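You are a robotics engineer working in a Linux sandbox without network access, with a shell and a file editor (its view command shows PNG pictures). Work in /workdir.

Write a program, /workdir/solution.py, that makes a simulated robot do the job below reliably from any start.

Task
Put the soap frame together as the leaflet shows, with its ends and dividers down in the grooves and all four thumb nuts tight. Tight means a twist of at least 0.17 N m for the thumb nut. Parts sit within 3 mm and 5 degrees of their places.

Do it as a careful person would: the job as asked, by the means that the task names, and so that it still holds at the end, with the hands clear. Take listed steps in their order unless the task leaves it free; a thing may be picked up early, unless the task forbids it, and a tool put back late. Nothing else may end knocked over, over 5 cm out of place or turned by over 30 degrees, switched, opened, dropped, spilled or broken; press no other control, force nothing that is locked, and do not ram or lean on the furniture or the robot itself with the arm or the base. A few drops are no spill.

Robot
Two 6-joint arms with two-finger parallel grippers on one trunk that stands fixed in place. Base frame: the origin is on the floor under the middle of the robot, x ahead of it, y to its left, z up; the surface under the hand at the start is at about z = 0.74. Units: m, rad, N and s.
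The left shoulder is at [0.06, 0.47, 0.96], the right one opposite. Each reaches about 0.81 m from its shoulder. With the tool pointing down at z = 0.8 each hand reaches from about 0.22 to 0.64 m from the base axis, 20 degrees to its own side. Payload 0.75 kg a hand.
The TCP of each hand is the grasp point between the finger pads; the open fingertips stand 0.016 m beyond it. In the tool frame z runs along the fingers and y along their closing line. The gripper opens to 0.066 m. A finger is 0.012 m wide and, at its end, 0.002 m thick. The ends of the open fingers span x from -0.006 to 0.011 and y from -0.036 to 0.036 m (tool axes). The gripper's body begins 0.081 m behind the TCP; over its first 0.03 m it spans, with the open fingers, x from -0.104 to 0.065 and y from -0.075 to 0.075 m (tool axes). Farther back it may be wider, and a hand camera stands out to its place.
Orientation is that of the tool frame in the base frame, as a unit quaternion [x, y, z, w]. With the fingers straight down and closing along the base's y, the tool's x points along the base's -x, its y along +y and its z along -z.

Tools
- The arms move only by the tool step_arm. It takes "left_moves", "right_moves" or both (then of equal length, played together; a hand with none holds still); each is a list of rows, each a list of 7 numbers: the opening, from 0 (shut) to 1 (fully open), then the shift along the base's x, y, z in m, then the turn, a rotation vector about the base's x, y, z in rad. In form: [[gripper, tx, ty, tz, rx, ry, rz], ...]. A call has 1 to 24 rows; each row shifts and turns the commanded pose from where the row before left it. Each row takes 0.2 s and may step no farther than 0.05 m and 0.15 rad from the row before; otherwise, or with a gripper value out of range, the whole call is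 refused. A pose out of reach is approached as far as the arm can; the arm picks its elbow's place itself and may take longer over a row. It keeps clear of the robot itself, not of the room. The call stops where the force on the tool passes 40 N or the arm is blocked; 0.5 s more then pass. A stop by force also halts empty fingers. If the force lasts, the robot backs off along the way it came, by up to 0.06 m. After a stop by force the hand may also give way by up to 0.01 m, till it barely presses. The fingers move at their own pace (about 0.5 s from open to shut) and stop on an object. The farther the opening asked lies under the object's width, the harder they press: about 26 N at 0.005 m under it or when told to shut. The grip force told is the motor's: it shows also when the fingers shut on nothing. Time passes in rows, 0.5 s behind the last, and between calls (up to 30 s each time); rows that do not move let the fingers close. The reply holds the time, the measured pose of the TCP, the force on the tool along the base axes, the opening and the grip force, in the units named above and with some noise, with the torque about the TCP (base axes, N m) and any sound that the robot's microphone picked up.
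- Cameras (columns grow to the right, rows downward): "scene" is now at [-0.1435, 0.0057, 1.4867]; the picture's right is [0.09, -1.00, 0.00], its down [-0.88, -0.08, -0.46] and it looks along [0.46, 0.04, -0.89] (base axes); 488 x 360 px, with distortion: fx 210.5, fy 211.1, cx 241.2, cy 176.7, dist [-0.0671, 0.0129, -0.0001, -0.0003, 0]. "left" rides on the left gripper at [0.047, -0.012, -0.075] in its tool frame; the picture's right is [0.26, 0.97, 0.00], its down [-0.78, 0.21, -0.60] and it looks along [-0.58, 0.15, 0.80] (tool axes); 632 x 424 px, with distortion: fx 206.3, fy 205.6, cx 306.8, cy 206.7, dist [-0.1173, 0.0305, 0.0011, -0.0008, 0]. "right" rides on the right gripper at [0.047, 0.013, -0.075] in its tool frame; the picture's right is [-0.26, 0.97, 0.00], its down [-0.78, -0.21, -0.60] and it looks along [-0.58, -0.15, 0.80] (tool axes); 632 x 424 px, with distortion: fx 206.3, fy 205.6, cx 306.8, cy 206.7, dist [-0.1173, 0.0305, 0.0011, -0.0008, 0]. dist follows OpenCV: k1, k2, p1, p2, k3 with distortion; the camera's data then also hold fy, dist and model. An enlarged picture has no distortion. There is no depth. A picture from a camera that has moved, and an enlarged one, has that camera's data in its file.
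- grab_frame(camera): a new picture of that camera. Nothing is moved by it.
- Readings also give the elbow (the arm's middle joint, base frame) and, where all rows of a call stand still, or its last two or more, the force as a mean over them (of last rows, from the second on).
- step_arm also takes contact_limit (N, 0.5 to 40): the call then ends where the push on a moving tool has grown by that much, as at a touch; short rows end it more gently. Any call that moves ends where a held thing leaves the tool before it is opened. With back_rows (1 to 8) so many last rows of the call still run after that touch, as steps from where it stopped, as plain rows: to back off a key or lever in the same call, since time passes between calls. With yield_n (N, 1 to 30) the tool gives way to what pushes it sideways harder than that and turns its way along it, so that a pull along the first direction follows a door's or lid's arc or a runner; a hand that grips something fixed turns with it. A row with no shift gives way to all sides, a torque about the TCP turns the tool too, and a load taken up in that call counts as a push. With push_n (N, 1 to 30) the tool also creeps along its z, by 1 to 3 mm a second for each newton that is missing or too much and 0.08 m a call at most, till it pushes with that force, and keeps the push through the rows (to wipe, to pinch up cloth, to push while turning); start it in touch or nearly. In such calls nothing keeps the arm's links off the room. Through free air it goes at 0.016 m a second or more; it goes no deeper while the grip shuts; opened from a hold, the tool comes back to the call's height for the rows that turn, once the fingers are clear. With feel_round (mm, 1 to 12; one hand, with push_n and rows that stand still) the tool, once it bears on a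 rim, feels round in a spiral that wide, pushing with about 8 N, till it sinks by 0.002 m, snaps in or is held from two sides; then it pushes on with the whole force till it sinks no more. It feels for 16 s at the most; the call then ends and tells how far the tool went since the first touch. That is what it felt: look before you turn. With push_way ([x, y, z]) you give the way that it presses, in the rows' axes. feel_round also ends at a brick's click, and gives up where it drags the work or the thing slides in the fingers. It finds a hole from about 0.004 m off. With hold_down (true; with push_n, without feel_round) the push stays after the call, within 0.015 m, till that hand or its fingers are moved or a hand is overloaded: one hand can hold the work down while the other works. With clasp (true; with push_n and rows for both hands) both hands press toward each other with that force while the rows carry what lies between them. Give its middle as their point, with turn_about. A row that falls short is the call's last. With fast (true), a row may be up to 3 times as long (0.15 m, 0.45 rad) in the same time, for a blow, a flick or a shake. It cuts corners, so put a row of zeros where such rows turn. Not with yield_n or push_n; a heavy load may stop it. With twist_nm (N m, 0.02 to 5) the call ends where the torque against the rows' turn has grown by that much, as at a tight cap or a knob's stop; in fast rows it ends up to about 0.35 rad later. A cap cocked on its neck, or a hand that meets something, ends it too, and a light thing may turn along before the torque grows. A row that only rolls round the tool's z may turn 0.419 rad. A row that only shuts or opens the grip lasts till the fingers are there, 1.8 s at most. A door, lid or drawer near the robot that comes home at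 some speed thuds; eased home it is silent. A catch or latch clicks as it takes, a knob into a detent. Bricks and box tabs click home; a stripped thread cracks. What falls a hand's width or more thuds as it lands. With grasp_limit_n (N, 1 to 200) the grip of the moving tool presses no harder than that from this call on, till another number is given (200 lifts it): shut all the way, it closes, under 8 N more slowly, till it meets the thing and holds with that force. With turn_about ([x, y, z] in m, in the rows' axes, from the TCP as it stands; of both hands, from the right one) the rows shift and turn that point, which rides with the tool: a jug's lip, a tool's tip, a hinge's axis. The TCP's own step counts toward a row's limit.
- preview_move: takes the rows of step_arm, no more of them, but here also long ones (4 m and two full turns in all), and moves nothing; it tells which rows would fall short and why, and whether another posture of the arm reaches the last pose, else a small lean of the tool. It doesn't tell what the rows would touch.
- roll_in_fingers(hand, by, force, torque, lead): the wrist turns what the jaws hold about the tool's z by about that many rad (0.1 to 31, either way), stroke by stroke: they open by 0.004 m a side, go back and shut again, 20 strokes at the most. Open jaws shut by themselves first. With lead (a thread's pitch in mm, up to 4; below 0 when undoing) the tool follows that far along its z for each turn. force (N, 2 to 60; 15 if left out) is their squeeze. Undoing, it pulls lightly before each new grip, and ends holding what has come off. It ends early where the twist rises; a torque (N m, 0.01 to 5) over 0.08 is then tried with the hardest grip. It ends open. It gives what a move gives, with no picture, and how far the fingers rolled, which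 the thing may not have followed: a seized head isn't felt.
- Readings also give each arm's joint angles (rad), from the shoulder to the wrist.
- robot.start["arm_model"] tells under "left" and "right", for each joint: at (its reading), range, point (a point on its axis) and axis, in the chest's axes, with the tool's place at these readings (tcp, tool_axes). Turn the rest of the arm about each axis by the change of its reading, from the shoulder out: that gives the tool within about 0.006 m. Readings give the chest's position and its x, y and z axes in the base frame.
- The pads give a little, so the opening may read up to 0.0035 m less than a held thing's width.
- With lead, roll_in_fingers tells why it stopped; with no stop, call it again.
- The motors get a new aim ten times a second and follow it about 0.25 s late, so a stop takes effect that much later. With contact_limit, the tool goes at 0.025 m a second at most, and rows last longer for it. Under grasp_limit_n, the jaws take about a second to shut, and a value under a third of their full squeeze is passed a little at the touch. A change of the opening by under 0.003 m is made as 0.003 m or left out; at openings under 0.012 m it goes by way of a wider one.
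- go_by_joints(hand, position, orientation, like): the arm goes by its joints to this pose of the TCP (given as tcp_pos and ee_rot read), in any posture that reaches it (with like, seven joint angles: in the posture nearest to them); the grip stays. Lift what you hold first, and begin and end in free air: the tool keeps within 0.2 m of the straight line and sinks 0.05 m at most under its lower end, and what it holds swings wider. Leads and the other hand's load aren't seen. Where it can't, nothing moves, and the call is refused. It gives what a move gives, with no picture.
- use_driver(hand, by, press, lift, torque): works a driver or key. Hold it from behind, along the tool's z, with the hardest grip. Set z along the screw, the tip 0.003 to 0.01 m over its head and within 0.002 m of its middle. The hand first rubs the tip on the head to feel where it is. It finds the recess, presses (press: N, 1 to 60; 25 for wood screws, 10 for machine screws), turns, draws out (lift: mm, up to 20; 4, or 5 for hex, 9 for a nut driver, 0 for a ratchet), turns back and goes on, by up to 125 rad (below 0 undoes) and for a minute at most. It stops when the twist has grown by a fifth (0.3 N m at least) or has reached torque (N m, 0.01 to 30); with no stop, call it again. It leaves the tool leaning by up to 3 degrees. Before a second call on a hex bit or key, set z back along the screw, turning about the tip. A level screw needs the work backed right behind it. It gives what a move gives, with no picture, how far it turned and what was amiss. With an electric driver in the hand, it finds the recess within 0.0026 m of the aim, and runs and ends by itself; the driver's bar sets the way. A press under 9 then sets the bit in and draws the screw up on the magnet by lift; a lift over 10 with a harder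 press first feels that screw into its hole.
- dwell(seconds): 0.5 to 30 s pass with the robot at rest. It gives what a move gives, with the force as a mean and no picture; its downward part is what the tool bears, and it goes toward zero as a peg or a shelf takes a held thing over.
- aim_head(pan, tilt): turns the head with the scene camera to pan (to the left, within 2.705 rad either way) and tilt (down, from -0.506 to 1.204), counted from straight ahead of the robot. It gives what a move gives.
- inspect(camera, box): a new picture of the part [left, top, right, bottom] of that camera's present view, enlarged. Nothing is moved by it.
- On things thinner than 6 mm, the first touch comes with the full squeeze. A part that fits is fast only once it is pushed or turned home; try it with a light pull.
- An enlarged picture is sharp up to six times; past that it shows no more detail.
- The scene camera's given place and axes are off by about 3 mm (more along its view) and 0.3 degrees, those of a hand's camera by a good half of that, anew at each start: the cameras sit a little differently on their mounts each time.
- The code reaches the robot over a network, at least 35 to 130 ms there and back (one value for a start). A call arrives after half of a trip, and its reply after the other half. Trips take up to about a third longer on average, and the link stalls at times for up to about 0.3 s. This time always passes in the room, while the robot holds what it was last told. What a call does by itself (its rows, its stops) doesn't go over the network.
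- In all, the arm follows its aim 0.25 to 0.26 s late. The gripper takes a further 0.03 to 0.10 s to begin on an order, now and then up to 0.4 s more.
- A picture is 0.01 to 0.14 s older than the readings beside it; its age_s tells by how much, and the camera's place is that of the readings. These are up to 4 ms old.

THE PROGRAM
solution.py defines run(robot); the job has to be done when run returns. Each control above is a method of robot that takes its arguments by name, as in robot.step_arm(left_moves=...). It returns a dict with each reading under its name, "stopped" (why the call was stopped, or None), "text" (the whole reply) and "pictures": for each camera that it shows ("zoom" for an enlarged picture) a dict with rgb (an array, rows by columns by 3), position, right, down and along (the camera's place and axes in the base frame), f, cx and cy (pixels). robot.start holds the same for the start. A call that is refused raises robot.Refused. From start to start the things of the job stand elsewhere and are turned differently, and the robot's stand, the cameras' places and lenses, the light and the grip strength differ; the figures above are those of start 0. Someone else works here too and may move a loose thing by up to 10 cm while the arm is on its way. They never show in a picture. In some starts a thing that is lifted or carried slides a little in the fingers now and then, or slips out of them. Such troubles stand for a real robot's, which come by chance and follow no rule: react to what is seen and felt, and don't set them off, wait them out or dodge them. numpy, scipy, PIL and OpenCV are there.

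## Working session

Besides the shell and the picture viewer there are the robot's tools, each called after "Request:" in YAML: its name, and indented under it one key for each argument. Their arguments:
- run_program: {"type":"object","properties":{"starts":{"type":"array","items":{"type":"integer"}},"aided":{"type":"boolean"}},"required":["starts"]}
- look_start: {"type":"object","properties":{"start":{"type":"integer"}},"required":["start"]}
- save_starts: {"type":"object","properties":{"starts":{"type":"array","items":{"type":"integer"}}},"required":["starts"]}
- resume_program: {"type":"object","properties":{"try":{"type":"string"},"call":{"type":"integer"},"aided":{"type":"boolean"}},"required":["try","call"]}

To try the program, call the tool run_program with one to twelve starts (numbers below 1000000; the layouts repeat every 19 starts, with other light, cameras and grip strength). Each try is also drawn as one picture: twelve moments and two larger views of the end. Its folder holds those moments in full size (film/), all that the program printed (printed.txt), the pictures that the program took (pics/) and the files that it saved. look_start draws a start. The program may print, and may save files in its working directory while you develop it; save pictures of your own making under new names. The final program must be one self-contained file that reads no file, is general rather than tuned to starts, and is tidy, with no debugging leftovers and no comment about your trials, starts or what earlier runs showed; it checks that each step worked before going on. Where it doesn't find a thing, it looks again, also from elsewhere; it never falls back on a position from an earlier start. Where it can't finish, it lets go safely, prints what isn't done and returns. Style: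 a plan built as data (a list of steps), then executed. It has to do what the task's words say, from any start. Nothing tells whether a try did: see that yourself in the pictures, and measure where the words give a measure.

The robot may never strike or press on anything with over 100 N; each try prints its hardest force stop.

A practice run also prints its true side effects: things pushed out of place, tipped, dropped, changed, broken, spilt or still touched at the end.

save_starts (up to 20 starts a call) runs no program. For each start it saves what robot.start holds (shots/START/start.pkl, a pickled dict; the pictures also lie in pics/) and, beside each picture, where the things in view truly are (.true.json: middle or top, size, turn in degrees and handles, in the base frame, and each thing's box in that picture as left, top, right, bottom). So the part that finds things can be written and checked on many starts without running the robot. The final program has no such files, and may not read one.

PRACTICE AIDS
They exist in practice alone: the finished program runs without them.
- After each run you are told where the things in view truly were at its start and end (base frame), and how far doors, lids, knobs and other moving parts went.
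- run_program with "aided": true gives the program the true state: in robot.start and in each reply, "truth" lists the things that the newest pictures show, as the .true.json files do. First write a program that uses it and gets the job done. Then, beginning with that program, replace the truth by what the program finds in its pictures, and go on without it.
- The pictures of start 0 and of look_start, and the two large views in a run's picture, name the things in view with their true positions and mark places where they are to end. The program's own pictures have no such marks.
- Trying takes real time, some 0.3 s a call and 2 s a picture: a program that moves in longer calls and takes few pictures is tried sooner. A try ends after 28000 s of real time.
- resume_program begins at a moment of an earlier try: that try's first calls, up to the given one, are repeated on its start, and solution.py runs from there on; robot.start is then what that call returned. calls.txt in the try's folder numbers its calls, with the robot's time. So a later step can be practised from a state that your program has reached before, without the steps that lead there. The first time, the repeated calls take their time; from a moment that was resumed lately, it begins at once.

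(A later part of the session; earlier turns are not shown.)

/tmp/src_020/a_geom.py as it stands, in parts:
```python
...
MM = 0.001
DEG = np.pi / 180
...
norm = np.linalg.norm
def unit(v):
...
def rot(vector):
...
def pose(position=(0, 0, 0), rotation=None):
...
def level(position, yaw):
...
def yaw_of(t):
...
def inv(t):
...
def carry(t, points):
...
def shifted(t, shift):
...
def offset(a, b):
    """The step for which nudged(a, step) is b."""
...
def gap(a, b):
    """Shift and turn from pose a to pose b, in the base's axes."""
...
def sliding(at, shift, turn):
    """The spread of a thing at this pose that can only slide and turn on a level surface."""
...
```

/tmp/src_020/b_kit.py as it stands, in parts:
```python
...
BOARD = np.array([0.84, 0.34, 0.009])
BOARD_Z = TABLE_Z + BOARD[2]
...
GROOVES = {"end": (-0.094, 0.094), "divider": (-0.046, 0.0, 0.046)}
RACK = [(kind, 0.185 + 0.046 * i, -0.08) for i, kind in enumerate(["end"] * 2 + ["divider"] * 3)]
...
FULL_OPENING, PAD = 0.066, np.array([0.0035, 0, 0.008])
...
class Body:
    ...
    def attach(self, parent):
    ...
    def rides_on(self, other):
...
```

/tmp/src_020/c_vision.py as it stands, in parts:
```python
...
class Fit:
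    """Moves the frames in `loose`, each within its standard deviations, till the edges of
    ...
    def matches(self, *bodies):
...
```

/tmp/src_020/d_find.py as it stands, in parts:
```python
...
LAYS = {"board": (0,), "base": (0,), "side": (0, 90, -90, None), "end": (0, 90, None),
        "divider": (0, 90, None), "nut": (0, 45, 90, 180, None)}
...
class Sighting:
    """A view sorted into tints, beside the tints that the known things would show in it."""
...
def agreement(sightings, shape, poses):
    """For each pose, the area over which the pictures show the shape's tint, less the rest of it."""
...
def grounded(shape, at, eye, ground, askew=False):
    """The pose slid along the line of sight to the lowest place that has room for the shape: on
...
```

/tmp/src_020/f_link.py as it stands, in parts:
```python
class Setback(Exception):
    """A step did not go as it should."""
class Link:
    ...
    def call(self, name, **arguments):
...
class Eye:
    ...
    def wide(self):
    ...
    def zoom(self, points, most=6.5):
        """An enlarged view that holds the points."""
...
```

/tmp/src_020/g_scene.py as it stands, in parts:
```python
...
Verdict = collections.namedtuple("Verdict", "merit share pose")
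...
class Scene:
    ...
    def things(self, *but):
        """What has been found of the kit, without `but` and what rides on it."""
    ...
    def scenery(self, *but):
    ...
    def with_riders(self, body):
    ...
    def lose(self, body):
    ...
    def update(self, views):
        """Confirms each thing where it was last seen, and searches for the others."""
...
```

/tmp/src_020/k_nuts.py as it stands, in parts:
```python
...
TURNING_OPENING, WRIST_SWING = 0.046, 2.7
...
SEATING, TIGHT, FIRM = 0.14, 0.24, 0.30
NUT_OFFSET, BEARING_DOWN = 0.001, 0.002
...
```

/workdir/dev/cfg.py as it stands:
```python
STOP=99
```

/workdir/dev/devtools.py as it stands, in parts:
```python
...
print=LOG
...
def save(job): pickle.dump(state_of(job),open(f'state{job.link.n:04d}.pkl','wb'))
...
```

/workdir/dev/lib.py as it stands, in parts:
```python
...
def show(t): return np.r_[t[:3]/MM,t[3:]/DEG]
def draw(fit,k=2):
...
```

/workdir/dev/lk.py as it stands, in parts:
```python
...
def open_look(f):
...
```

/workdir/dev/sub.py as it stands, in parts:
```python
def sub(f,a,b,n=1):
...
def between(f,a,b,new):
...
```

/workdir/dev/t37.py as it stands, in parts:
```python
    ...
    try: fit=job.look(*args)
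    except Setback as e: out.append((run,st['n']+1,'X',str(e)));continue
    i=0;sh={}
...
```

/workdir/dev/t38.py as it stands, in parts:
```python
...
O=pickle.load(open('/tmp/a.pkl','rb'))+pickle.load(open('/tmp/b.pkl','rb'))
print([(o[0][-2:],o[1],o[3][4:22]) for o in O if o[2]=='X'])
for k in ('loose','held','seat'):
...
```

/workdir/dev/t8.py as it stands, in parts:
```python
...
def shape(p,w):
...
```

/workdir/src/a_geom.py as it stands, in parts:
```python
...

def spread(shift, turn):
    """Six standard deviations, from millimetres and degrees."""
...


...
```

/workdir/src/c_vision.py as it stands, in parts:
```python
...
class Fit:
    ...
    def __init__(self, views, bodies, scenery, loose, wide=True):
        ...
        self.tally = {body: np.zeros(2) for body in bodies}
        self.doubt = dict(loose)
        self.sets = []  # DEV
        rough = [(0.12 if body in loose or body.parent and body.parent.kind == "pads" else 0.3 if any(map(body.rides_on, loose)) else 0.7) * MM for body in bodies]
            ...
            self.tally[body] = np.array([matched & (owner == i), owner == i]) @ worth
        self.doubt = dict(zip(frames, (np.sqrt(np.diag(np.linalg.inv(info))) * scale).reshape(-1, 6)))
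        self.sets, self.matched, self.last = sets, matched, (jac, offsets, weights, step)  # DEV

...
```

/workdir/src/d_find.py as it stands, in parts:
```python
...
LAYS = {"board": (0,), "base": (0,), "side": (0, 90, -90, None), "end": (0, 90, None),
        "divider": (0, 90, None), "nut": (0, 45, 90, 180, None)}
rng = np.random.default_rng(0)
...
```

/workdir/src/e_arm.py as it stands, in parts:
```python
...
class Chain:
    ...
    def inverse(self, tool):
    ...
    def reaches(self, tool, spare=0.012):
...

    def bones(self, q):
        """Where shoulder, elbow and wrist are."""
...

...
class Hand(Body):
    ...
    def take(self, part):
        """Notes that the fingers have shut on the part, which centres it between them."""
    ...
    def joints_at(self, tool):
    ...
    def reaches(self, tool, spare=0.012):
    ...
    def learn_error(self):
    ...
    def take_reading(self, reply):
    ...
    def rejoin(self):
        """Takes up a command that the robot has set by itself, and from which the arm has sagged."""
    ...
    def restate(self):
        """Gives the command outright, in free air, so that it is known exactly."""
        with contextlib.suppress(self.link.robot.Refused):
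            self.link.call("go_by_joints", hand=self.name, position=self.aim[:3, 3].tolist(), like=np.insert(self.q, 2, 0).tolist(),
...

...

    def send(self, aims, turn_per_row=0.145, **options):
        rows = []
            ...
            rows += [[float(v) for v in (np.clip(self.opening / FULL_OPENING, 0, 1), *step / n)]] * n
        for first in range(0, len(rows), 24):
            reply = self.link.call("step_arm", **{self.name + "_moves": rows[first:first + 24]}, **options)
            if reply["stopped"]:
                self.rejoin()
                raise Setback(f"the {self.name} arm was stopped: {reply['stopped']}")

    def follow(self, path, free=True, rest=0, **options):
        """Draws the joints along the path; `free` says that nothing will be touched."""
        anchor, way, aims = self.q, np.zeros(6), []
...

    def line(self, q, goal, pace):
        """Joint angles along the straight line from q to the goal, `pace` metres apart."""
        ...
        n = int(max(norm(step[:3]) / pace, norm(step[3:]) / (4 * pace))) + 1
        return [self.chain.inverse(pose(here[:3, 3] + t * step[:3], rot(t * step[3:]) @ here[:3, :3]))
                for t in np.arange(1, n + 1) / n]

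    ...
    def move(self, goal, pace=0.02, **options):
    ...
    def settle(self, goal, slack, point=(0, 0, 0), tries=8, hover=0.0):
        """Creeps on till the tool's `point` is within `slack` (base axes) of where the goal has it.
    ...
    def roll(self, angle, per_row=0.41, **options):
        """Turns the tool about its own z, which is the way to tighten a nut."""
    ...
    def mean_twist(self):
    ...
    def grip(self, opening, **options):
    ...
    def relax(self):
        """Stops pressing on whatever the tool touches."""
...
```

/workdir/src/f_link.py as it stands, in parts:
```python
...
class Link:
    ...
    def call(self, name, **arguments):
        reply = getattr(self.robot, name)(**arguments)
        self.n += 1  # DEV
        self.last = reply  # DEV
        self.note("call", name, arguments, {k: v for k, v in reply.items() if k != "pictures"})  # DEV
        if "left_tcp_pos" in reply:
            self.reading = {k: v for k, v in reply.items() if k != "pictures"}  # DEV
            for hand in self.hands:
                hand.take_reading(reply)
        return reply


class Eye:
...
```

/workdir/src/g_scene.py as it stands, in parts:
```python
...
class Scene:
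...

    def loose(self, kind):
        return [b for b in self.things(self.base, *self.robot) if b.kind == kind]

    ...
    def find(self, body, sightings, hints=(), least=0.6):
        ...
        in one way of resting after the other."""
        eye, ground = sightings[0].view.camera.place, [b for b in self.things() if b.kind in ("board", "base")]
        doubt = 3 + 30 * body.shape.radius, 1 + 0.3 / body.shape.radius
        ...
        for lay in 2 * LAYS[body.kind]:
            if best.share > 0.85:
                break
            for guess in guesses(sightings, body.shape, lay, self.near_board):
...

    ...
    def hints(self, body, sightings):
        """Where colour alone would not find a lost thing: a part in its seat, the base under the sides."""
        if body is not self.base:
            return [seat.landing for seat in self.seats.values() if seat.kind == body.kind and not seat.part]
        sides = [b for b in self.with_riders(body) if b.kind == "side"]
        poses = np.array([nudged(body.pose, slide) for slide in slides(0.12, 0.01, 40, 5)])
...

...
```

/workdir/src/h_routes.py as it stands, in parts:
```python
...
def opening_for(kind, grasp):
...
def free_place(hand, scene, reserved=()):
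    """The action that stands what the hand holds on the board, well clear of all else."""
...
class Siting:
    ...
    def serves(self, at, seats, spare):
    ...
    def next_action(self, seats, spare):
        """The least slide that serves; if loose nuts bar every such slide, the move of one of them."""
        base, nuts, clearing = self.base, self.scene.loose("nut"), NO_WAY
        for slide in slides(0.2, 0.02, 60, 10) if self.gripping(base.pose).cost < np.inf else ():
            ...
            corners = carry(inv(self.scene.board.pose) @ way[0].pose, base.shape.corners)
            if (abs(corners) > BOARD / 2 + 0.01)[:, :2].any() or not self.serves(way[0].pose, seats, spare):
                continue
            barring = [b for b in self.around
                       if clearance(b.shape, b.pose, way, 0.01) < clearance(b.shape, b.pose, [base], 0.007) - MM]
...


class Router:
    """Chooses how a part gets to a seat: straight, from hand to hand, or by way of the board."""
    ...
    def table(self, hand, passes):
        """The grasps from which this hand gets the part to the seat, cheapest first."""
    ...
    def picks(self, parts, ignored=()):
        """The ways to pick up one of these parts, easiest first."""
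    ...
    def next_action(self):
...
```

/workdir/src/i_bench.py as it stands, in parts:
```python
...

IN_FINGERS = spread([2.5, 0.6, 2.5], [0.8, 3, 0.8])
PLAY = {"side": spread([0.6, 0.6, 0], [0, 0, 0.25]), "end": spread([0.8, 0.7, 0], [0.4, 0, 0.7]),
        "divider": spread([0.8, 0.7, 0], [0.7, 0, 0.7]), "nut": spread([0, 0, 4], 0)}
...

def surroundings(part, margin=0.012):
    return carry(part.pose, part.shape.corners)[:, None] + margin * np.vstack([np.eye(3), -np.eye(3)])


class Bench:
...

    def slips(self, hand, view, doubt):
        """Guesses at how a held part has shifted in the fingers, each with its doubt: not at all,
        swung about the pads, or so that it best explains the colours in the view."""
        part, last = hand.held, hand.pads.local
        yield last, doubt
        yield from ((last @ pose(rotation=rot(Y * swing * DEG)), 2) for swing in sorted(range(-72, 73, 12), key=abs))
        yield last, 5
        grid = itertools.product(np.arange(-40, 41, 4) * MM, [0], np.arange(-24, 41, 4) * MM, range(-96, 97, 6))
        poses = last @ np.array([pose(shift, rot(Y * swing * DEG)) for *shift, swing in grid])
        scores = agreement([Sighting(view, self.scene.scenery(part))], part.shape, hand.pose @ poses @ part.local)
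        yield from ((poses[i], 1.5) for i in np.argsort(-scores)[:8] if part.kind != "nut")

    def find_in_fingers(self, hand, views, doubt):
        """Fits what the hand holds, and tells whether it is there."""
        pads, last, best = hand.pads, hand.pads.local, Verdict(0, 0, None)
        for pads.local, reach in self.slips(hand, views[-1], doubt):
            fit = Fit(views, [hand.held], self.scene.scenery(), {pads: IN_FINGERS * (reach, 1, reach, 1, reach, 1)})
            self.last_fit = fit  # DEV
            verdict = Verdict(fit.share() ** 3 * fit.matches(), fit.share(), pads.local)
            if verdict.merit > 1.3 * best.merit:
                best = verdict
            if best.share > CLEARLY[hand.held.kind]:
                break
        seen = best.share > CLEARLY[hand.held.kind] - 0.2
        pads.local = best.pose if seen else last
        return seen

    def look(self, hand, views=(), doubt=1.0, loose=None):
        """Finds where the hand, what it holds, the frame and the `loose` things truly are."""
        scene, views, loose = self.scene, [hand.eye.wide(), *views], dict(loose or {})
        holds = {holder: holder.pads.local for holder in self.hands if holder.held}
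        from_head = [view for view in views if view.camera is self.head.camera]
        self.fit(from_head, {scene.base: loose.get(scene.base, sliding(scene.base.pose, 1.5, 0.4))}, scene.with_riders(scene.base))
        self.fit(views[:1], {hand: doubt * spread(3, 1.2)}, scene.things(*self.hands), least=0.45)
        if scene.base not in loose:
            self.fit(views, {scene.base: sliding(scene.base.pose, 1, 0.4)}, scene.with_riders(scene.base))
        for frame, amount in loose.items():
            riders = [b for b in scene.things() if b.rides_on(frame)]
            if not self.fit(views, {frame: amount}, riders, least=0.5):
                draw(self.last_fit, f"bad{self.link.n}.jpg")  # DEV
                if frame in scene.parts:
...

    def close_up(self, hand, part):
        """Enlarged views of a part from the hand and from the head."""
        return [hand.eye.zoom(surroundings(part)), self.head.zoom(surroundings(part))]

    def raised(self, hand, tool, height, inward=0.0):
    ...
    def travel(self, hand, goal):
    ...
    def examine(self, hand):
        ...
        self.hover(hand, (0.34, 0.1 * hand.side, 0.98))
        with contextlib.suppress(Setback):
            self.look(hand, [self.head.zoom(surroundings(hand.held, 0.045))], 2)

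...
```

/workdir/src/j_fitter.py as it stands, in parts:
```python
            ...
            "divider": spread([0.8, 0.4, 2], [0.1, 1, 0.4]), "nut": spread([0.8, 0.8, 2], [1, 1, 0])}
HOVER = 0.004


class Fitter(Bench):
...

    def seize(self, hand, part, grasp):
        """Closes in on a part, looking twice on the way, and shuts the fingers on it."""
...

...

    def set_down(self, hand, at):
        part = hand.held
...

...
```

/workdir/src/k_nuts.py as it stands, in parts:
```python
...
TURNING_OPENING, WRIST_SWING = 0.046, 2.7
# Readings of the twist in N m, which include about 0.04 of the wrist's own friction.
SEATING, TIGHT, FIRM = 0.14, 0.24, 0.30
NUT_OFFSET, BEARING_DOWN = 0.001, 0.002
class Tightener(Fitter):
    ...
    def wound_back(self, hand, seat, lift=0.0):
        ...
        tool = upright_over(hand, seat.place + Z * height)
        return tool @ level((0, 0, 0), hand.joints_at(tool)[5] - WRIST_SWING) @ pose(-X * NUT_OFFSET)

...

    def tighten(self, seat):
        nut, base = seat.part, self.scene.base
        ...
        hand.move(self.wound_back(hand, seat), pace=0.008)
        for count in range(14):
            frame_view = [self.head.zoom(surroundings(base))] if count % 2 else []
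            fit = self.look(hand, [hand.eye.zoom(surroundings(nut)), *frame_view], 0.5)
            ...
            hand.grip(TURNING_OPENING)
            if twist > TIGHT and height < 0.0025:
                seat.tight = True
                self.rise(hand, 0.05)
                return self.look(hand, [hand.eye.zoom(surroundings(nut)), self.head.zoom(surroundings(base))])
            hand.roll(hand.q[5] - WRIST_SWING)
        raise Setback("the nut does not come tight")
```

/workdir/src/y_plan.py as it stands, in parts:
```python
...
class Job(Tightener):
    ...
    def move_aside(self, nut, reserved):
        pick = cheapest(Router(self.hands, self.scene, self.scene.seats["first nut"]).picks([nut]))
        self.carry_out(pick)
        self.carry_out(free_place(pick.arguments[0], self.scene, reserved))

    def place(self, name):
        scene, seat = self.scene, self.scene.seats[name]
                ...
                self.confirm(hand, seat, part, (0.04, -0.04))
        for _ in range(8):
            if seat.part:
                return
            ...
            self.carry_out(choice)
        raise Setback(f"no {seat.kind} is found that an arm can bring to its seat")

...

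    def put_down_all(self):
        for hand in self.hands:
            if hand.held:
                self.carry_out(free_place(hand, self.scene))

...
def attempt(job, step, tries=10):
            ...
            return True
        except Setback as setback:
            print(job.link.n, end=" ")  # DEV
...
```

```bash
cd /workdir && cp -r src /tmp/src_022 && cat > /tmp/ed.py <<'EOF'
exec(open('/workdir/dev/sub.py').read())
# 1 roll sign
sub('e','''    def bones(self, q):''','''    def rolled(self, q):
        """How far the last joint has turned the tool about the tool's z."""
        return q[5] * np.sign(self.axes[5] @ self.tool[:3, 2])

    def bones(self, q):''')
between('k','        return tool @ level((0, 0, 0), hand.joints_at','    def tighten','''        return tool @ level((0, 0, 0), -WRIST_SWING - hand.chain.rolled(hand.joints_at(tool))) @ pose(-X * NUT_OFFSET)

    def stroke(self, hand, free_turn):
        """Turns the nut, after `free_turn` by feel, till the twist is firm, the fingers slip or
        the wrist runs out; gives the highest twist."""
        if free_turn > 0:
            hand.roll(min(free_turn, WRIST_SWING - hand.chain.rolled(hand.q)))
        best, barren = 0, 0
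        while best < FIRM and barren < 4 and (rest := WRIST_SWING - hand.chain.rolled(hand.q)) > 0.05:
            hand.roll(0.07 if best > SEATING else min(0.25, rest))
            twist = hand.mean_twist() if max(hand.twist, best) > SEATING else hand.twist
            if max(best, twist) > SEATING: print(self.link.n, "   q6 %.2f twist %.2f" % (hand.q[5], twist), self.dev_truth("nut"))  # DEV
            if best > TIGHT and twist < SEATING:
                break
            barren = barren + 1 if twist < best + 0.01 and best > SEATING else 0
            best = max(best, twist)
        return best

''')
sub('k','''        for count in range(14):
''','''        enough = FIRM
        for count in range(16):
''')
sub('k','''            if twist > TIGHT and height < 0.0025:
''','''            if twist >= enough and height < 0.0025:
''')
sub('k','''            hand.roll(hand.q[5] - WRIST_SWING)
''','''            enough = TIGHT if twist > TIGHT else enough
            hand.roll(-WRIST_SWING - hand.chain.rolled(hand.q))
''')
sub('k','''# Readings of the twist in N m, which include about 0.04 of the wrist's own friction.
''','''# Readings of the twist in N m, which include about 0.04 of the wrist's own friction.  A nut is
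# done after one firm stroke or, if the fingers slip before that, after two tight ones.
''')
# 6 refusals
sub('f','''        reply = getattr(self.robot, name)(**arguments)
''','''        try:
            reply = getattr(self.robot, name)(**arguments)
        except self.robot.Refused as refusal:
            raise Setback(f"{name} was refused: {refusal}") from None
''')
sub('f','''                hand.take_reading(reply)
''','''                hand.take_reading(reply)
        if reply.get("stopped"):
            raise Setback(f"an arm was stopped: {reply['stopped']}")
''')
sub('e','contextlib.suppress(self.link.robot.Refused)','contextlib.suppress(Setback)')
between('e','        for first in range(0, len(rows), 24):','    def follow','''        try:
            for first in range(0, len(rows), 24):
                self.link.call("step_arm", **{self.name + "_moves": rows[first:first + 24]})
        except Setback:
            self.rejoin()
            raise

''')
s=open('src/e_arm.py').read().replace(', **options','');
s=s.replace('def follow(self, path, free=True, rest=0):','def follow(self, path, free=True):').replace('self.send(aims + aims[-1:] * rest)','self.send(aims)')
s=s.replace('''    def move(self, goal, pace=0.02):
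        self.follow(self.line(self.q, goal, pace))''','''    def move(self, goal, pace=0.02, free=True):
        self.follow(self.line(self.q, goal, pace), free)''')
open('src/e_arm.py','w').write(s)
sub('y','except Setback as setback:','except (Setback, ArithmeticError, ValueError) as setback:')
# 4 per-view shares
sub('c','''        self.doubt = dict(loose)
''','''        self.doubt, self.share_in = dict(loose), dict.fromkeys(views, 0)
''')
sub('c','''        self.doubt = dict(zip(frames''','''        for edges, hits in zip(sets, np.split(matched, np.cumsum([len(e.points) for e in sets]))):
            self.share_in[edges.view] = hits @ edges.worth / max(edges.worth.sum(), 8)
        self.doubt = dict(zip(frames''')
between('i','    def slips(self','    def close_up','''    def slips(self, hand, view, doubt):
        """Guesses at how a held part has shifted in the fingers, each with its spread: not at all,
        swung about the pads, or so that it best explains the colours in the view."""
        part, last = hand.held, hand.pads.local
        most = 180 if part.kind == "nut" else 72
        yield last, in_fingers(doubt)
        for swing in sorted(range(-most, most + 1, 12), key=abs):
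            yield last @ pose(rotation=rot(Y * swing * DEG)), in_fingers(2)
        yield last, in_fingers(5)
        if part.kind != "nut":
            grid = itertools.product(np.arange(-40, 41, 4) * MM, [0], np.arange(-24, 41, 4) * MM, range(-96, 97, 6))
            poses = last @ np.array([pose(shift, rot(Y * swing * DEG)) for *shift, swing in grid])
            scores = agreement([Sighting(view, self.scene.scenery(part))], part.shape, hand.pose @ poses @ part.local)
            yield from ((poses[i], in_fingers(1.5)) for i in np.argsort(-scores)[:8])

    def lies(self, nut, amount):
        """Guesses at how a loose nut lies, each with its spread: as was thought, or in any other way."""
        last, middle = nut.pose, nut.shape.middle
        yield from ((last, amount * reach) for reach in (1, 2, 4))
        for lay in LAYS["nut"][:-1]:
            for yaw in range(0, 360, 20 if lay % 180 else 360):
                at = pose(carry(last, middle), rot(Z * yaw * DEG) @ rot(X * lay * DEG)) @ pose(-middle)
                yield grounded(nut.shape, at, self.head.camera.place, self.scene.ground()), spread(4, [7, 7, 0])

    def try_guesses(self, part, frame, trials, views):
        """Fits the part by moving the frame that it rides on, from one guess after the other,
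        and tells whether it is there.  Only the hand's sharpest view shows which way up a nut is."""
        sharpest = [view for view in views if view.camera is not self.head.camera][-1]
        last, best = frame.local, Verdict(0, 0, None)
        for frame.local, amount in trials:
            fit = Fit(views, [part], self.scene.scenery(), {frame: amount})
            self.last_fit = fit  # DEV
            share = fit.share_in[sharpest] if part.kind == "nut" else fit.share()
            if share ** 3 * fit.matches() > 1.3 * best.merit:
                best = Verdict(share ** 3 * fit.matches(), share, frame.local)
            if best.share > CLEARLY[part.kind]:
                break
        seen = best.share > CLEARLY[part.kind] - 0.2
        frame.local = best.pose if seen else last
        return seen

    def locate(self, frame, amount, views):
        """Fits a frame, with all that rides on it, which may be off by that amount."""
        riders = [b for b in self.scene.things() if b.rides_on(frame)]
        if frame.kind == "nut":
            seen = self.try_guesses(frame, frame, self.lies(frame, amount), views)
        else:
            seen = self.fit(views, {frame: amount}, riders, least=0.5)
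        if not seen:
            draw(self.last_fit, f"bad{self.link.n}.jpg")  # DEV
            if frame in self.scene.parts:
                self.scene.lose(frame)
            raise Setback(f"the {riders[0].kind} is not seen where it was thought to be")

    def look(self, hand, views=(), doubt=1.0, loose=None):
        """Finds where the hand, what it holds, the frame and the `loose` things truly are."""
        scene, views, loose = self.scene, [hand.eye.wide(), *views], dict(loose or {})
        holds = {holder: holder.pads.local for holder in self.hands if holder.held}
        from_head = [view for view in views if view.camera is self.head.camera]
        self.fit(from_head, {scene.base: loose.get(scene.base, sliding(scene.base.pose, 1.5, 0.4))}, scene.with_riders(scene.base))
        self.fit(views[:1], {hand: doubt * spread(3, 1.2)}, scene.things(*self.hands), least=0.45)
        if scene.base not in loose:
            self.fit(views, {scene.base: sliding(scene.base.pose, 1, 0.4)}, scene.with_riders(scene.base))
        for frame, amount in loose.items():
            self.locate(frame, amount, views)
        if hand.held and not self.try_guesses(hand.held, hand.pads, self.slips(hand, views[-1], doubt), views):
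            draw(self.last_fit, f"bad{self.link.n}.jpg")  # DEV
            raise Setback(f"the {hand.held.kind} is not seen in the {hand.name} fingers")
        settled = {scene.base: sliding(scene.base.pose, 0.5, 0.2), hand: spread(1.5, 0.5)}
        settled.update({part: PLAY[part.kind] for part in scene.things() if part.home is not None})
        settled.update({holder.pads: in_fingers(1) / 2 for holder in holds})
        settled.update({frame: amount / 2 for frame, amount in loose.items()})
        fit = Fit(views, scene.things(), scene.scenery(), settled, wide=False)
        self.dev_look(hand, fit, loose)  # DEV
        for group in (scene.with_riders(body) for body in scene.things() if body.parent is None):
            if fit.count(*group) > 30 and fit.share(*group) < 0.3:
                raise Setback(f"the {group[0].kind} is no longer seen where it was")
        if fit.share() < 0.55:
            raise Setback(f"the {hand.name} camera shows other things than expected")
        hand.learn_error()
        for holder, before in holds.items():
            if (abs(offset(before, holder.pads.local)) > spread(9, 10)).any():
                raise Setback(f"the {holder.held.kind} has slipped in the {holder.name} fingers")
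        return fit

''')
sub('i','''IN_FINGERS = spread([2.5, 0.6, 2.5], [0.8, 3, 0.8])
''','')
sub('i','''def surroundings(''','''def in_fingers(doubt):
    """The spread of a held part, which can slide and swing between the pads but hardly across them."""
    return spread([2.5 * doubt, 0.6, 2.5 * doubt], [0.8, 3 * doubt, 0.8])


def surroundings(''')
sub('i','''    def close_up(self, hand, part):
        """Enlarged views of a part from the hand and from the head."""
        return [hand.eye.zoom(surroundings(part)), self.head.zoom(surroundings(part))]
''','''    def close_up(self, hand, part, margin=0.012):
        """Enlarged views of a part from the hand and, with this margin, from the head."""
        return [hand.eye.zoom(surroundings(part)), self.head.zoom(surroundings(part, margin))]
''')
sub('i','self.look(hand, [self.head.zoom(surroundings(hand.held, 0.045))], 2)','self.look(hand, self.close_up(hand, hand.held, 0.045), 2)')
sub('d','"nut": (0, 45, 90, 180, None)','"nut": (0, 47, 90, 180, None)')
sub('g','''    def loose(self, kind):''','''    def ground(self):
        """What loose things can lie on, apart from the table."""
        return [b for b in (self.board, self.base) if b not in self.lost]

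    def loose(self, kind):''')
sub('g','''[b for b in self.things() if b.kind in ("board", "base")]''','self.ground()')
sub('g','''            if best.share > 0.85:
''','''            if best.share > 0.85 and body.kind != "nut":
''')
sub('g','''        """Where colour alone would not find a lost thing: a part in its seat, the base under the sides."""
        if body is not self.base:
            return [seat.landing for seat in self.seats.values() if seat.kind == body.kind and not seat.part]
''','''        """Where colour alone would miss a lost thing: a part in its seat or slot, the base under the sides."""
        if body is not self.base:
            slots = [self.board.pose @ level((x, y, 0), np.pi / 2) for kind, x, y in RACK if kind == body.kind]
            return slots + [seat.landing for seat in self.seats.values() if seat.kind == body.kind and not seat.part]
''')
# 3 approach, 2 slides
between('j','    def seize(self','    def set_down','''    def standing_off(self, hand, tool, back):
        """The pose from which to come at the tool pose: behind it, or more above it if the arm needs."""
        starts = (shifted(tool, back * unit(Z * upward - tool[:3, 2])) for upward in (0, 0.5, 1, 2, 9))
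        return next((start for start in starts if hand.reaches(start, 0.002)), shifted(tool, Z * NEAR))

    def approach(self, hand, part, grasp):
        """Comes up to a part, looking twice on the way, and tells whether it lies as was thought."""
        self.make_way(hand)
        hand.opening, thought = opening_for(part.kind, grasp), part.pose
        self.travel(hand, self.raised(hand, part.pose @ grasp @ pose(-Z * FAR), 0))
        self.look_at_part(hand, part, 1.3, lean=0)
        if norm(offset(thought, part.pose)[3:]) < 15 * DEG:
            self.travel(hand, self.standing_off(hand, part.pose @ grasp, NEAR))
            self.look_at_part(hand, part, 0.6, lean=2 * (part.kind in GROOVES))
        return norm(offset(thought, part.pose)[3:]) < 15 * DEG

    def look_at_part(self, hand, part, doubt, lean):
        if part.home is not None:
            self.look(hand, (), doubt)
        elif part.kind != "nut" and abs(part.pose[2, :3]).max() > 0.9999:
            self.look(hand, (), doubt, {part: sliding(part.pose, 2, 1) + spread(0, [lean, 0, 0])})
        else:
            self.look(hand, self.close_up(hand, part), doubt, {part: spread(2.5, [4, 4, 4 * (part.kind != "nut")])})

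    def close_in(self, hand, part, grasp):
        """Lines the hand up where it stands off, brings it onto the part and shuts it."""
        goal = part.pose @ grasp
        hand.settle(self.standing_off(hand, goal, NEAR), spread([3, 3, 6], 2), PAD, tries=3)
        hand.move(goal, pace=0.008)
        print(self.link.n, " closed in", show(gap(goal, hand.pose)))  # DEV
        if norm(hand.place - goal[:3, 3]) > 0.012:
            raise Setback(f"the {hand.name} fingers do not get round the {part.kind}")
        hand.settle(goal, spread([0.9, 0.9, 1.2], 1), PAD, tries=4)
        self.shut(hand, part.kind, grasp)

    def pick(self, hand, part, turn, grasp):
        """Picks the part up, unless it proves to lie so that the grasp has to be chosen anew."""
        part.attach(None)
        part.pose = part.pose @ turn
        if self.approach(hand, part, grasp):
            self.close_in(hand, part, grasp)
            hand.take(part)
            self.rise(hand, 0.1)

    def slide_base(self, hand, side, grasp, goal):
        """Draws the frame over the board by one of its sides, leading by as much as it drags."""
        base, most_lead = self.scene.base, spread([12, 12, 0], [0, 0, 4])
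        if not self.approach(hand, side, grasp):
            return
        self.close_in(hand, side, grasp)
        held = inv(hand.pose) @ base.pose
        end = goal @ inv(held)
        hand.move(end, pace=0.005, free=False)
        print(self.link.n, " dragged", show(gap(hand.pose, end)))  # DEV
        hand.move(displaced(end, np.clip(gap(hand.pose, end), -most_lead, most_lead)), pace=0.005, free=False)
        print(self.link.n, " led", show(gap(hand.pose, end)))  # DEV
        hand.move(shifted(hand.pose, -0.003 * (goal @ side.home)[:3, 1]), free=False)
        hand.relax()
        base.pose = level((*(hand.pose @ held)[:2, 3], BOARD_Z), yaw_of(hand.pose @ held))
        hand.grip(opening_for("side", grasp))
        self.rise(hand, 0.06)
        self.look(hand, self.close_up(hand, base), 1, {base: sliding(base.pose, 5, 3)})
        print(self.link.n, " slid, off by", show(offset(goal, base.pose)))  # DEV

    def hand_over(self, giver, taker, grasp, at):
        part = giver.held
        self.make_way(giver)
        self.travel(giver, at @ giver.grasp)
        self.look(giver, self.close_up(giver, part))
        taker.opening = opening_for(part.kind, grasp)
        for back, doubt in ((0.07, 1.2), (NEAR, 0.5)):
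            self.travel(taker, part.pose @ grasp @ pose(-Z * back))
            self.look(taker, self.close_up(taker, part), doubt, {giver: spread(1.5, 0.4), giver.pads: in_fingers(1) / 3})
        self.close_in(taker, part, grasp)
        self.let_go(giver)
        taker.take(part)
        giver.move(giver.pose @ pose(-Z * 0.06))

''')
sub('j','''HOVER = 0.004
''','''HOVER, NEAR, FAR = 0.004, 0.042, 0.08
''')
sub('a','''def spread(shift, turn):''','''def displaced(t, step):
    """The pose b for which gap(t, b) is the step."""
    return pose(t[:3, 3] + step[:3], rot(step[3:]) @ t[:3, :3])


def spread(shift, turn):''')
sub('e','''        return [self.chain.inverse(pose(here[:3, 3] + t * step[:3], rot(t * step[3:]) @ here[:3, :3]))
                for t in np.arange(1, n + 1) / n]''','''        return [self.chain.inverse(displaced(here, step * k / n)) for k in range(1, n + 1)]''')
sub('h','''            if (abs(corners) > BOARD / 2 + 0.01)[:, :2].any() or not self.serves(way[0].pose, seats, spare):
                continue
''','''            on_the_spot = norm(slide[:2]) < 0.08 * abs(slide[5])
            if on_the_spot or (abs(corners) > BOARD / 2 + 0.01)[:, :2].any() or not self.serves(way[0].pose, seats, spare):
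                continue
''')
sub('h','''        """The least slide that serves; if loose nuts bar every such slide, the move of one of them."""''','''        """The least slide that serves; if loose nuts bar every such slide, the move of one of them.
        The fingers are too weak to turn the frame on the spot."""''')
# 5
sub('y','''        self.carry_out(pick)
        self.carry_out(free_place(pick.arguments[0], self.scene, reserved))
''','''        self.carry_out(pick)
        self.put_down_all(reserved)
''')
sub('y','''    def put_down_all(self):
        for hand in self.hands:
            if hand.held:
                self.carry_out(free_place(hand, self.scene))''','''    def put_down_all(self, reserved=()):
        for hand in self.hands:
            if hand.held:
                self.carry_out(free_place(hand, self.scene, reserved))''')
between('y','        for _ in range(8):\n            if seat.part:','        raise Setback(f"no {seat.kind}','''        for _ in range(10):
            if seat.part:
                return
            router = Router(self.hands, scene, seat)
            choice = router.next_action()
            if choice.cost == np.inf:
                self.change_matters(router)
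                break
            self.carry_out(choice)
''')
sub('y','''    def place(self, name):''','''    def change_matters(self, router):
        """With no route to a seat: brings the frame nearer or, if no part can be gripped at all,
        doubts where they were seen."""
        parts = self.scene.loose(router.kind)
        if any(hand.held for hand in self.hands) or router.picks(parts):
            self.bring_within_reach(spare=0.04)
        else:
            for part in parts:
                self.scene.lose(part)

    def place(self, name):''')
EOF
python3 /tmp/ed.py && ./build.sh dev/cfg.py && grep -n "IN_FINGERS\|seize\|find_in_fingers\|options" src/*.py | head; cat dev/lib.py; cd dev; export OMP_NUM_THREADS=1; python3 t35.py 022_start35 983 1053 1069 | cut -c1-110 | awk 'NR%1==0' | tail -70
```

```text
src/e_arm.py:270:    options = []
src/e_arm.py:274:        options.append((norm(effect @ step - miss) ** 2 + (0.0006 * norm(used)) ** 2 + 1e6 * (not any(chosen)), step))
src/e_arm.py:275:    return min(options, key=lambda option: option[0])[1]
src/h_routes.py:81:    part, others, options = hand.held, [*scene.obstacles(), *reserved], []
src/h_routes.py:87:            options.append(Choice(cost + (0.06 / room) ** 2 + 4 * norm(point - part.place), "set_down", (hand, at)))
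src/h_routes.py:88:    return cheapest(options)
src/h_routes.py:106:        options, sides = [], [b for b in self.frame if b.kind == "side"]
src/h_routes.py:111:                options.append(Choice(cost, "slide_base", (hand, side, grasp, goal)))
src/h_routes.py:112:        return cheapest(options)
src/h_routes.py:193:        options = []
import glob,json,pickle,sys,time
from PIL import Image
sys.path.insert(0,'/workdir')
from mont import mont
for f in sorted(glob.glob('/workdir/src/[a-y]_*.py')): exec(compile(open(f).read(),f,'exec'))
np.set_printoptions(precision=2,suppress=True,linewidth=200)
def load(f):
    f=f.replace('.png','')
    c=json.load(open(f+'.json'));c['rgb']=np.array(Image.open(f+'.png').convert('RGB'));return c
def show(t): return np.r_[t[:3]/MM,t[3:]/DEG]
def draw(fit,k=2):
    out=[];i=0
    for e in fit.sets:
        im=cv2.resize(e.view.rgb.clip(0,255).astype('u1'),None,fx=k,fy=k,interpolation=cv2.INTER_CUBIC)
        for p in e.pixels:
            cv2.circle(im,tuple(int(v) for v in ((p+0.5)*k-0.5)*16),16,(0,255,0) if fit.matched[i] else (255,0,0),-1,cv2.LINE_AA,4);i+=1
        out.append(im)
    return out
KIND={'studded frame base':'base','grooved side':'side','end board':'end','divider':'divider','thumb nut':'nut','soap frame work board':'board'}
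def truth_bodies(s):
    T={}
    for c in ['scene','left','right']:
        for t in json.load(open(f'/workdir/shots/{s%19}/pics/000_{c}.true.json'))['things']: T[(t['name'],tuple(t['centre']))]=t
    B=[]
    for t in T.values():
        k=KIND.get(t['name'])
        if k: B.append(Body(k,level([*t['centre'][:2],BOARD_Z if k=='board' else t['foot_top_z'][0]],(t['yaw']+(90 if k in('end','divider') else 0))*DEG)))
    return B
   nut 3 0.74 68 [ -1.1  -1.7  -1.  -26.    8.2   0.2] [0.2 0.4 0.2 1.  0.9 0. ]
   nut 3 0.71 71 [ -1.7  -1.5  -1.8 -15.8   8.9   0.5] [0.2 0.3 0.2 1.  0.8 0. ]
   nut 3 0.72 72 [-0.6 -0.3 -2.  -9.7  6.7 -0.3] [0.2 0.3 0.2 1.1 0.9 0. ]
   nut 3 0.70 59 [-1.4  2.  -0.8  2.3 18.3  0.3] [0.3 0.3 0.3 0.9 1.2 0. ]
   nut 3 0.70 57 [-0.4  0.7 -2.8  1.1  5.1  0. ] [0.4 0.3 0.3 1.  1.4 0. ]
   nut 3 0.68 49 [-0.4  0.2 -1.1 -2.8  9.3  0.1] [0.4 0.3 0.5 1.4 1.5 0. ]
   nut 3 0.75 52 [ 1.4  0.7 -1.2  3.2 -1.4  0. ] [0.3 0.3 0.4 1.3 1.3 0. ]
   nut 3 0.74 52 [ 0.2 -1.3  1.6 -9.1  5.1  0.1] [0.2 0.2 0.6 1.1 1.2 0. ]
   nut 3 0.78 56 [  0.8  -2.1   0.2 -10.9  -0.6  -0.2] [0.3 0.2 0.5 1.  1.4 0. ]
   nut 3 0.74 56 [-0.6 -1.2  0.6 -6.3  1.6 -0.1] [0.3 0.2 0.4 1.2 1.2 0. ]
   nut 3 0.75 57 [ 0.9 -0.9 -0.2 -3.6 -7.8  0.1] [0.3 0.3 0.4 1.3 1.3 0. ]
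   nut 3 0.77 66 [ 2.1 -0.6 -1.7  3.8 -8.8  0.4] [0.3 0.3 0.3 1.  1.1 0. ]
   nut 3 0.51 61 [ 0.   2.4 -1.7  8.6 -5.  -0.3] [0.3 0.4 0.1 0.9 0.8 0. ]
   nut 3 0.66 76 [-3.9  3.4 -0.9 15.6 16.1  0. ] [0.2 0.3 0.2 0.8 0.8 0. ]
   nut 3 0.59 68 [-1.9  2.2 -1.5  9.9  7.5 -0.3] [0.2 0.3 0.2 0.8 0.7 0. ]
   nut 3 0.77 82 [-3.5 -0.7 -0.4  1.5 16.2  0.1] [0.1 0.3 0.2 0.7 0.9 0. ]
   nut 3 0.80 82 [-2.8 -1.3 -1.1 -4.2 10.   0.1] [0.1 0.3 0.2 0.7 0.8 0. ]
   nut 3 0.83 84 [ 0.5 -1.2 -1.4 -3.7 -9.6  0. ] [0.1 0.3 0.2 0.7 0.7 0. ]
   nut 3 0.66 66 [-1.3 -1.3 -1.6 -0.2 -3.8 -0. ] [0.1 0.3 0.2 0.8 0.9 0. ]
   nut 3 0.64 68 [ 0.4  1.6 -2.2 12.9 -9.7  0.4] [0.2 0.3 0.2 0.9 0.8 0. ]
   nut 3 0.73 69 [  2.4   3.9  -1.5  27.7 -18.3  -1.4] [0.2 0.3 0.3 0.9 1.1 0. ]
   nut 3 0.55 65 [-2.4 -1.  -4.3  5.4  4.4 -0. ] [0.2 0.4 0.1 0.6 0.7 0. ]
   nut 3 0.70 72 [ -1.2  -1.5  -2.  -15.4  14.4   0.1] [0.3 0.3 0.2 0.8 1.  0. ]
   nut 3 0.71 69 [ -0.3  -1.2  -1.9 -11.8   8.6   0.3] [0.3 0.4 0.3 0.9 1.  0. ]
   nut 3 0.76 67 [-0.  -0.1 -1.5 -6.1  8.1  0. ] [0.3 0.4 0.2 0.8 1.  0. ]
   nut 3 0.74 76 [ 1.3  0.5 -1.1 -2.5 -1.2 -0.1] [0.2 0.4 0.2 0.8 0.9 0. ]
   nut 3 0.79 70 [ 2.4 -1.6 -1.7 -6.7 -5.8 -0.1] [0.2 0.4 0.3 0.7 1.1 0. ]
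   nut 3 0.77 70 [ 1.1 -0.2 -0.6 -5.4 -3.9  0. ] [0.2 0.4 0.3 0.7 0.9 0. ]
   nut 3 0.73 74 [ 2.7 -2.4 -1.4 -9.2 -8.4  0.2] [0.2 0.3 0.2 0.8 0.9 0. ]
   nut 3 0.67 62 [  4.1  -3.9  -0.5 -15.6 -16.6   0.3] [0.3 0.3 0.3 0.8 1.  0. ]
   nut 3 0.63 70 [ -1.3  -0.6  -4.6  -4.4 -12.4   0.1] [0.3 0.1 0.3 0.7 0.8 0. ]
1069
   base 1 0.74 97 [-0.1 -0.2  0.   0.   0.  -0.1] [0.1 0.1 0.  0.  0.  0.1]
   base 1 0.74 97 [-0.1 -0.2  0.   0.   0.  -0.1] [0.1 0.1 0.  0.  0.  0.1]
   hand 1 0.95 112 [-2.1  0.2 -1.6  1.3  0.2  0.3] [0.4 0.3 0.3 0.1 0.2 0.1]
   base 3 0.85 352 [-0.1 -0.   0.   0.  -0.  -0.1] [0.  0.1 0.  0.  0.  0. ]
   pads 3 0.64 20 [-0.3  1.1  0.9 -0.3 -2.4 -0.1] [-0.3  1.1  0.9 -0.3 -2.4 -0.1]
   pads 3 0.60 18 [-0.9  1.   2.   0.  -3.1  0.1] [-0.9  1.   2.   0.  -3.1  0.1]
   pads 3 0.60 19 [-0.4  0.9  2.1 -0.   8.3  0. ] [-0.8  0.9  2.  -0.  -3.7  0. ]
   pads 3 0.53 12 [-1.4  0.8  2.2  0.  -0.7  0.1] [-0.9  0.8  2.5  0.  11.3  0.1]
   pads 3 0.56 20 [ 1.6 -0.1  6.8 -0.   2.2 -0. ] [ -1.3  -0.1   6.8  -0.  -21.8  -0. ]
   pads 3 0.52 19 [-8.2 -0.7  4.9  0.2  3.8  0.1] [-5.5 -0.7  7.8  0.3 27.8  0.1]
   pads 3 0.64 22 [ 4.   0.4  2.6  0.2 -3.2  0.1] [  1.8   0.4   4.5   0.1 -39.2   0.2]
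   pads 3 0.63 22 [-8.4 -0.6  1.9 -0.1  4.7 -0.1] [-5.7 -0.6  6.5 -0.1 40.7 -0. ]
   pads 3 0.71 30 [4.4 0.5 0.8 0.3 1.3 0.2] [  2.4   0.5   3.8   0.2 -46.7   0.3]
   pads 3 0.69 29 [-4.6  0.2 -1.7 -0.2  6.2 -0.1] [-4.3  0.2  2.3 -0.3 54.2 -0. ]
   pads 3 0.69 30 [ 4.2  0.5 -0.9  0.2 11.1  0.1] [  2.9   0.5   3.2   0.1 -48.9   0.2]
   pads 3 0.64 28 [-4.2 -0.2 -2.4 -0.  -5.5 -0.2] [-4.2 -0.2  2.5 -0.1 54.5 -0.1]
   pads 3 0.60 26 [ 5.7 -0.  -0.1  0.  13.8 -0. ] [  1.8  -0.    5.4   0.  -58.2  -0. ]
   pads 3 0.67 29 [ -3.7  -0.2  -3.2   0.2 -16.4  -0.1] [-4.2 -0.2  2.5  0.1 55.6 -0.2]
   pads 3 0.39 20 [ 7.5  0.7 -0.2  0.3 -0.5  0.2] [  0.9   0.7   7.5   0.1 -84.5   0.4]
   pads 3 0.60 25 [ -2.5   0.1  -4.1  -0.  -22.4  -0. ] [-4.4  0.1  2.  -0.  61.6 -0. ]
   pads 3 0.39 17 [10.6  0.7  0.8 -0.7  0.6 -0.3] [ -1.9   0.7  10.4  -0.2 -95.4  -0.8]
   pads 3 0.46 20 [ 1.5 -0.4 -2.9  0.6  1.8  0.3] [-3.1 -0.4 -1.2  0.7 97.8 -0.2]
   pads 3 0.44 22 [ 3.5  1.3 -5.4 -0.3 -4.3 -0.1] [   4.     1.3    5.    -0.1 -112.3   -0.3]
   pads 3 0.42 23 [-11.4   0.6  -9.5  -0.3  -7.5  -0.1] [ -5.5   0.6  13.8  -0.3 100.5   0.2]
   pads 3 0.50 23 [ 5.4  0.  -5.5 -0.5 -0.6 -0.3] [   2.1    0.     7.5   -0.  -120.6   -0.7]
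   pads 3 0.62 29 [-4.4  0.8 -8.4 -0.8  3.5 -0.4] [ -5.1   0.8   8.   -0.9 123.5   0.6]
   pads 3 0.63 28 [10.4 -0.4 -8.   0.2 -7.6  0.1] [  -1.    -0.4   13.1   -0.  -139.6    0.3]
   pads 3 0.47 22 [ -4.4  -1.2 -10.2   0.7  -3.7   0.4] [ -4.7  -1.2  10.1   0.8 128.3  -0.6]
   pads 3 0.64 29 [  8.6  -0.4 -10.    0.1   3.6   0. ] [  -1.1   -0.4   13.1    0.  -140.4    0.1]
   pads 3 0.61 27 [ -3.5   0.5 -12.2  -0.    6.4   0. ] [ -4.3   0.5  11.9   0.  150.4   0. ]
   pads 3 0.46 18 [ 4.5 -0.6 -5.5  0.2  2.3  0.1] [  -1.9   -0.6    6.9   -0.  -153.7    0.3]
   pads 3 0.60 27 [ -1.    0.4 -12.7  -0.   -5.3  -0. ] [ -4.3   0.4  12.   -0.  150.7   0.1]
   pads 3 0.53 17 [  2.1   0.3 -10.6  -0.1   4.6  -0. ] [   0.1    0.3   10.8    0.  -163.4   -0.1]
   pads 3 0.61 27 [  1.8   0.4 -12.9  -0.  -17.   -0. ] [ -4.4   0.4  12.3  -0.  151.    0.1]
   pads 3 0.57 18 [  3.3   0.2 -11.4  -0.   -7.1  -0.2] [ -3.3   0.2  11.4  -0.3 172.9   0. ]
   pads 3 0.57 18 [  3.3   0.2 -11.4  -0.   -7.1  -0.2] [ -3.3   0.2  11.4  -0.3 172.9   0. ]
   pads 3 0.52 13 [-1.3  0.8  2.6 -0.  -3.   0. ] [-1.3  0.8  2.6 -0.  -3.   0. ]
the nut has slipped in the right fingers
```

```bash
cd /workdir/dev && export OMP_NUM_THREADS=1 && sed -i "s/out.append((run,st\['n'\]+1,'X',str(e)))/out.append((run,st['n']+1,'X',str(e)[:22]+str(versus(job,st,nut)[3:].round())))/" t37.py && sed -i "s/o\[3\]\[4:22\]/o[3][4:]/" t38.py && (timeout 560 python3 t37.py /tmp/a.pkl 022_start35 022_start21 022_start26 022_start30 & timeout 560 python3 t37.py /tmp/b.pkl 022_start27 022_start32 022_start34 022_start37; wait); python3 t38.py
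```

```text
[('35', 1069, 'nut has slipped in[ 48. 119.]'), ('35', 1073, 'nut has slipped in[ 55. 121.]'), ('35', 1085, 'nut has slipped in[ 55. 121.]'), ('35', 1100, 'nut has slipped in[59. 91.]'), ('35', 1104, 'nut has slipped in[ 79. 143.]'), ('35', 1108, 'nut has slipped in[ 70. 136.]'), ('35', 1127, 'nut has slipped in[21. 91.]'), ('35', 1146, 'nut has slipped in[74. 78.]'), ('35', 1161, 'nut has slipped in[48. 90.]'), ('35', 1165, 'nut has slipped in[66. 66.]'), ('21', 602, 'nut is not seen wh[3. 0.]'), ('27', 773, 'nut has slipped in[80.  1.]'), ('32', 428, 'nut has slipped in[13.  2.]'), ('32', 442, 'nut has slipped in[14.  3.]'), ('32', 455, 'nut has slipped in[15.  4.]'), ('32', 467, 'nut has slipped in[16.  4.]'), ('34', 662, 'nut is not seen wh[1. 0.]'), ('37', 817, 'nut is not seen wh[2. 0.]'), ('37', 832, 'nut is not seen wh[0. 0.]')]
loose 78 zoom [0.45 0.53 0.63 0.8  0.91] all [0.69 0.75 0.85 0.91 0.95] n [6.48 8.67] tilt err [1.59 2.9  6.28]
  bad 35:1053:0.48/0.74/33v90 21:386:0.53/0.50/87v0 21:390:0.52/0.71/89v0 26:970:0.53/0.68/80v0 26:974:0.60/0.80/80v0 30:451:0.46/0.58/48v0 37:1020:0.57/0.76/74v0
held 109 zoom [0.46 0.59 0.7  0.85 0.95] all [0.59 0.62 0.69 0.85 0.93] n [4.99 6.6 ] tilt err [0.58 1.71 3.64]
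  bad
seat 31 zoom [0.64 0.65 0.67 0.76 0.85] all [0.66 0.69 0.73 0.81 0.86] n [5.27 9.06] tilt err [0.83 1.34 7.27]
  bad
```

```bash
cd /workdir/dev && export OMP_NUM_THREADS=1 && cat > t40.py <<'EOF'
import sys
A=sys.argv[1:]
exec(open('/workdir/dev/lk.py').read())
ims=[]
for a in A:
    r,n=a.split(':');job,st,args=open_look(f'/workdir/runs/022_start{r}/look{int(n):04d}.pkl')
    v=args[1][0];s=Sighting(v,job.scene.scenery())
    col=np.array([(255,0,255),(40,40,40),(200,200,200),(150,90,40),(0,200,200),(255,230,0)],'u1')
    ims.append(np.hstack([v.rgb[::2,::2].astype('u1'),col[s.seen]]))
while len(ims)%2: ims.append(ims[0]*0)
Image.fromarray(np.vstack([np.hstack(ims[i:i+2]) for i in range(0,len(ims),2)])).save('/tmp/m.png')
EOF
python3 t40.py 21:386 26:970 35:1053 27:773 32:428 35:1069 21:602 37:817
```

```text
(no output)
```

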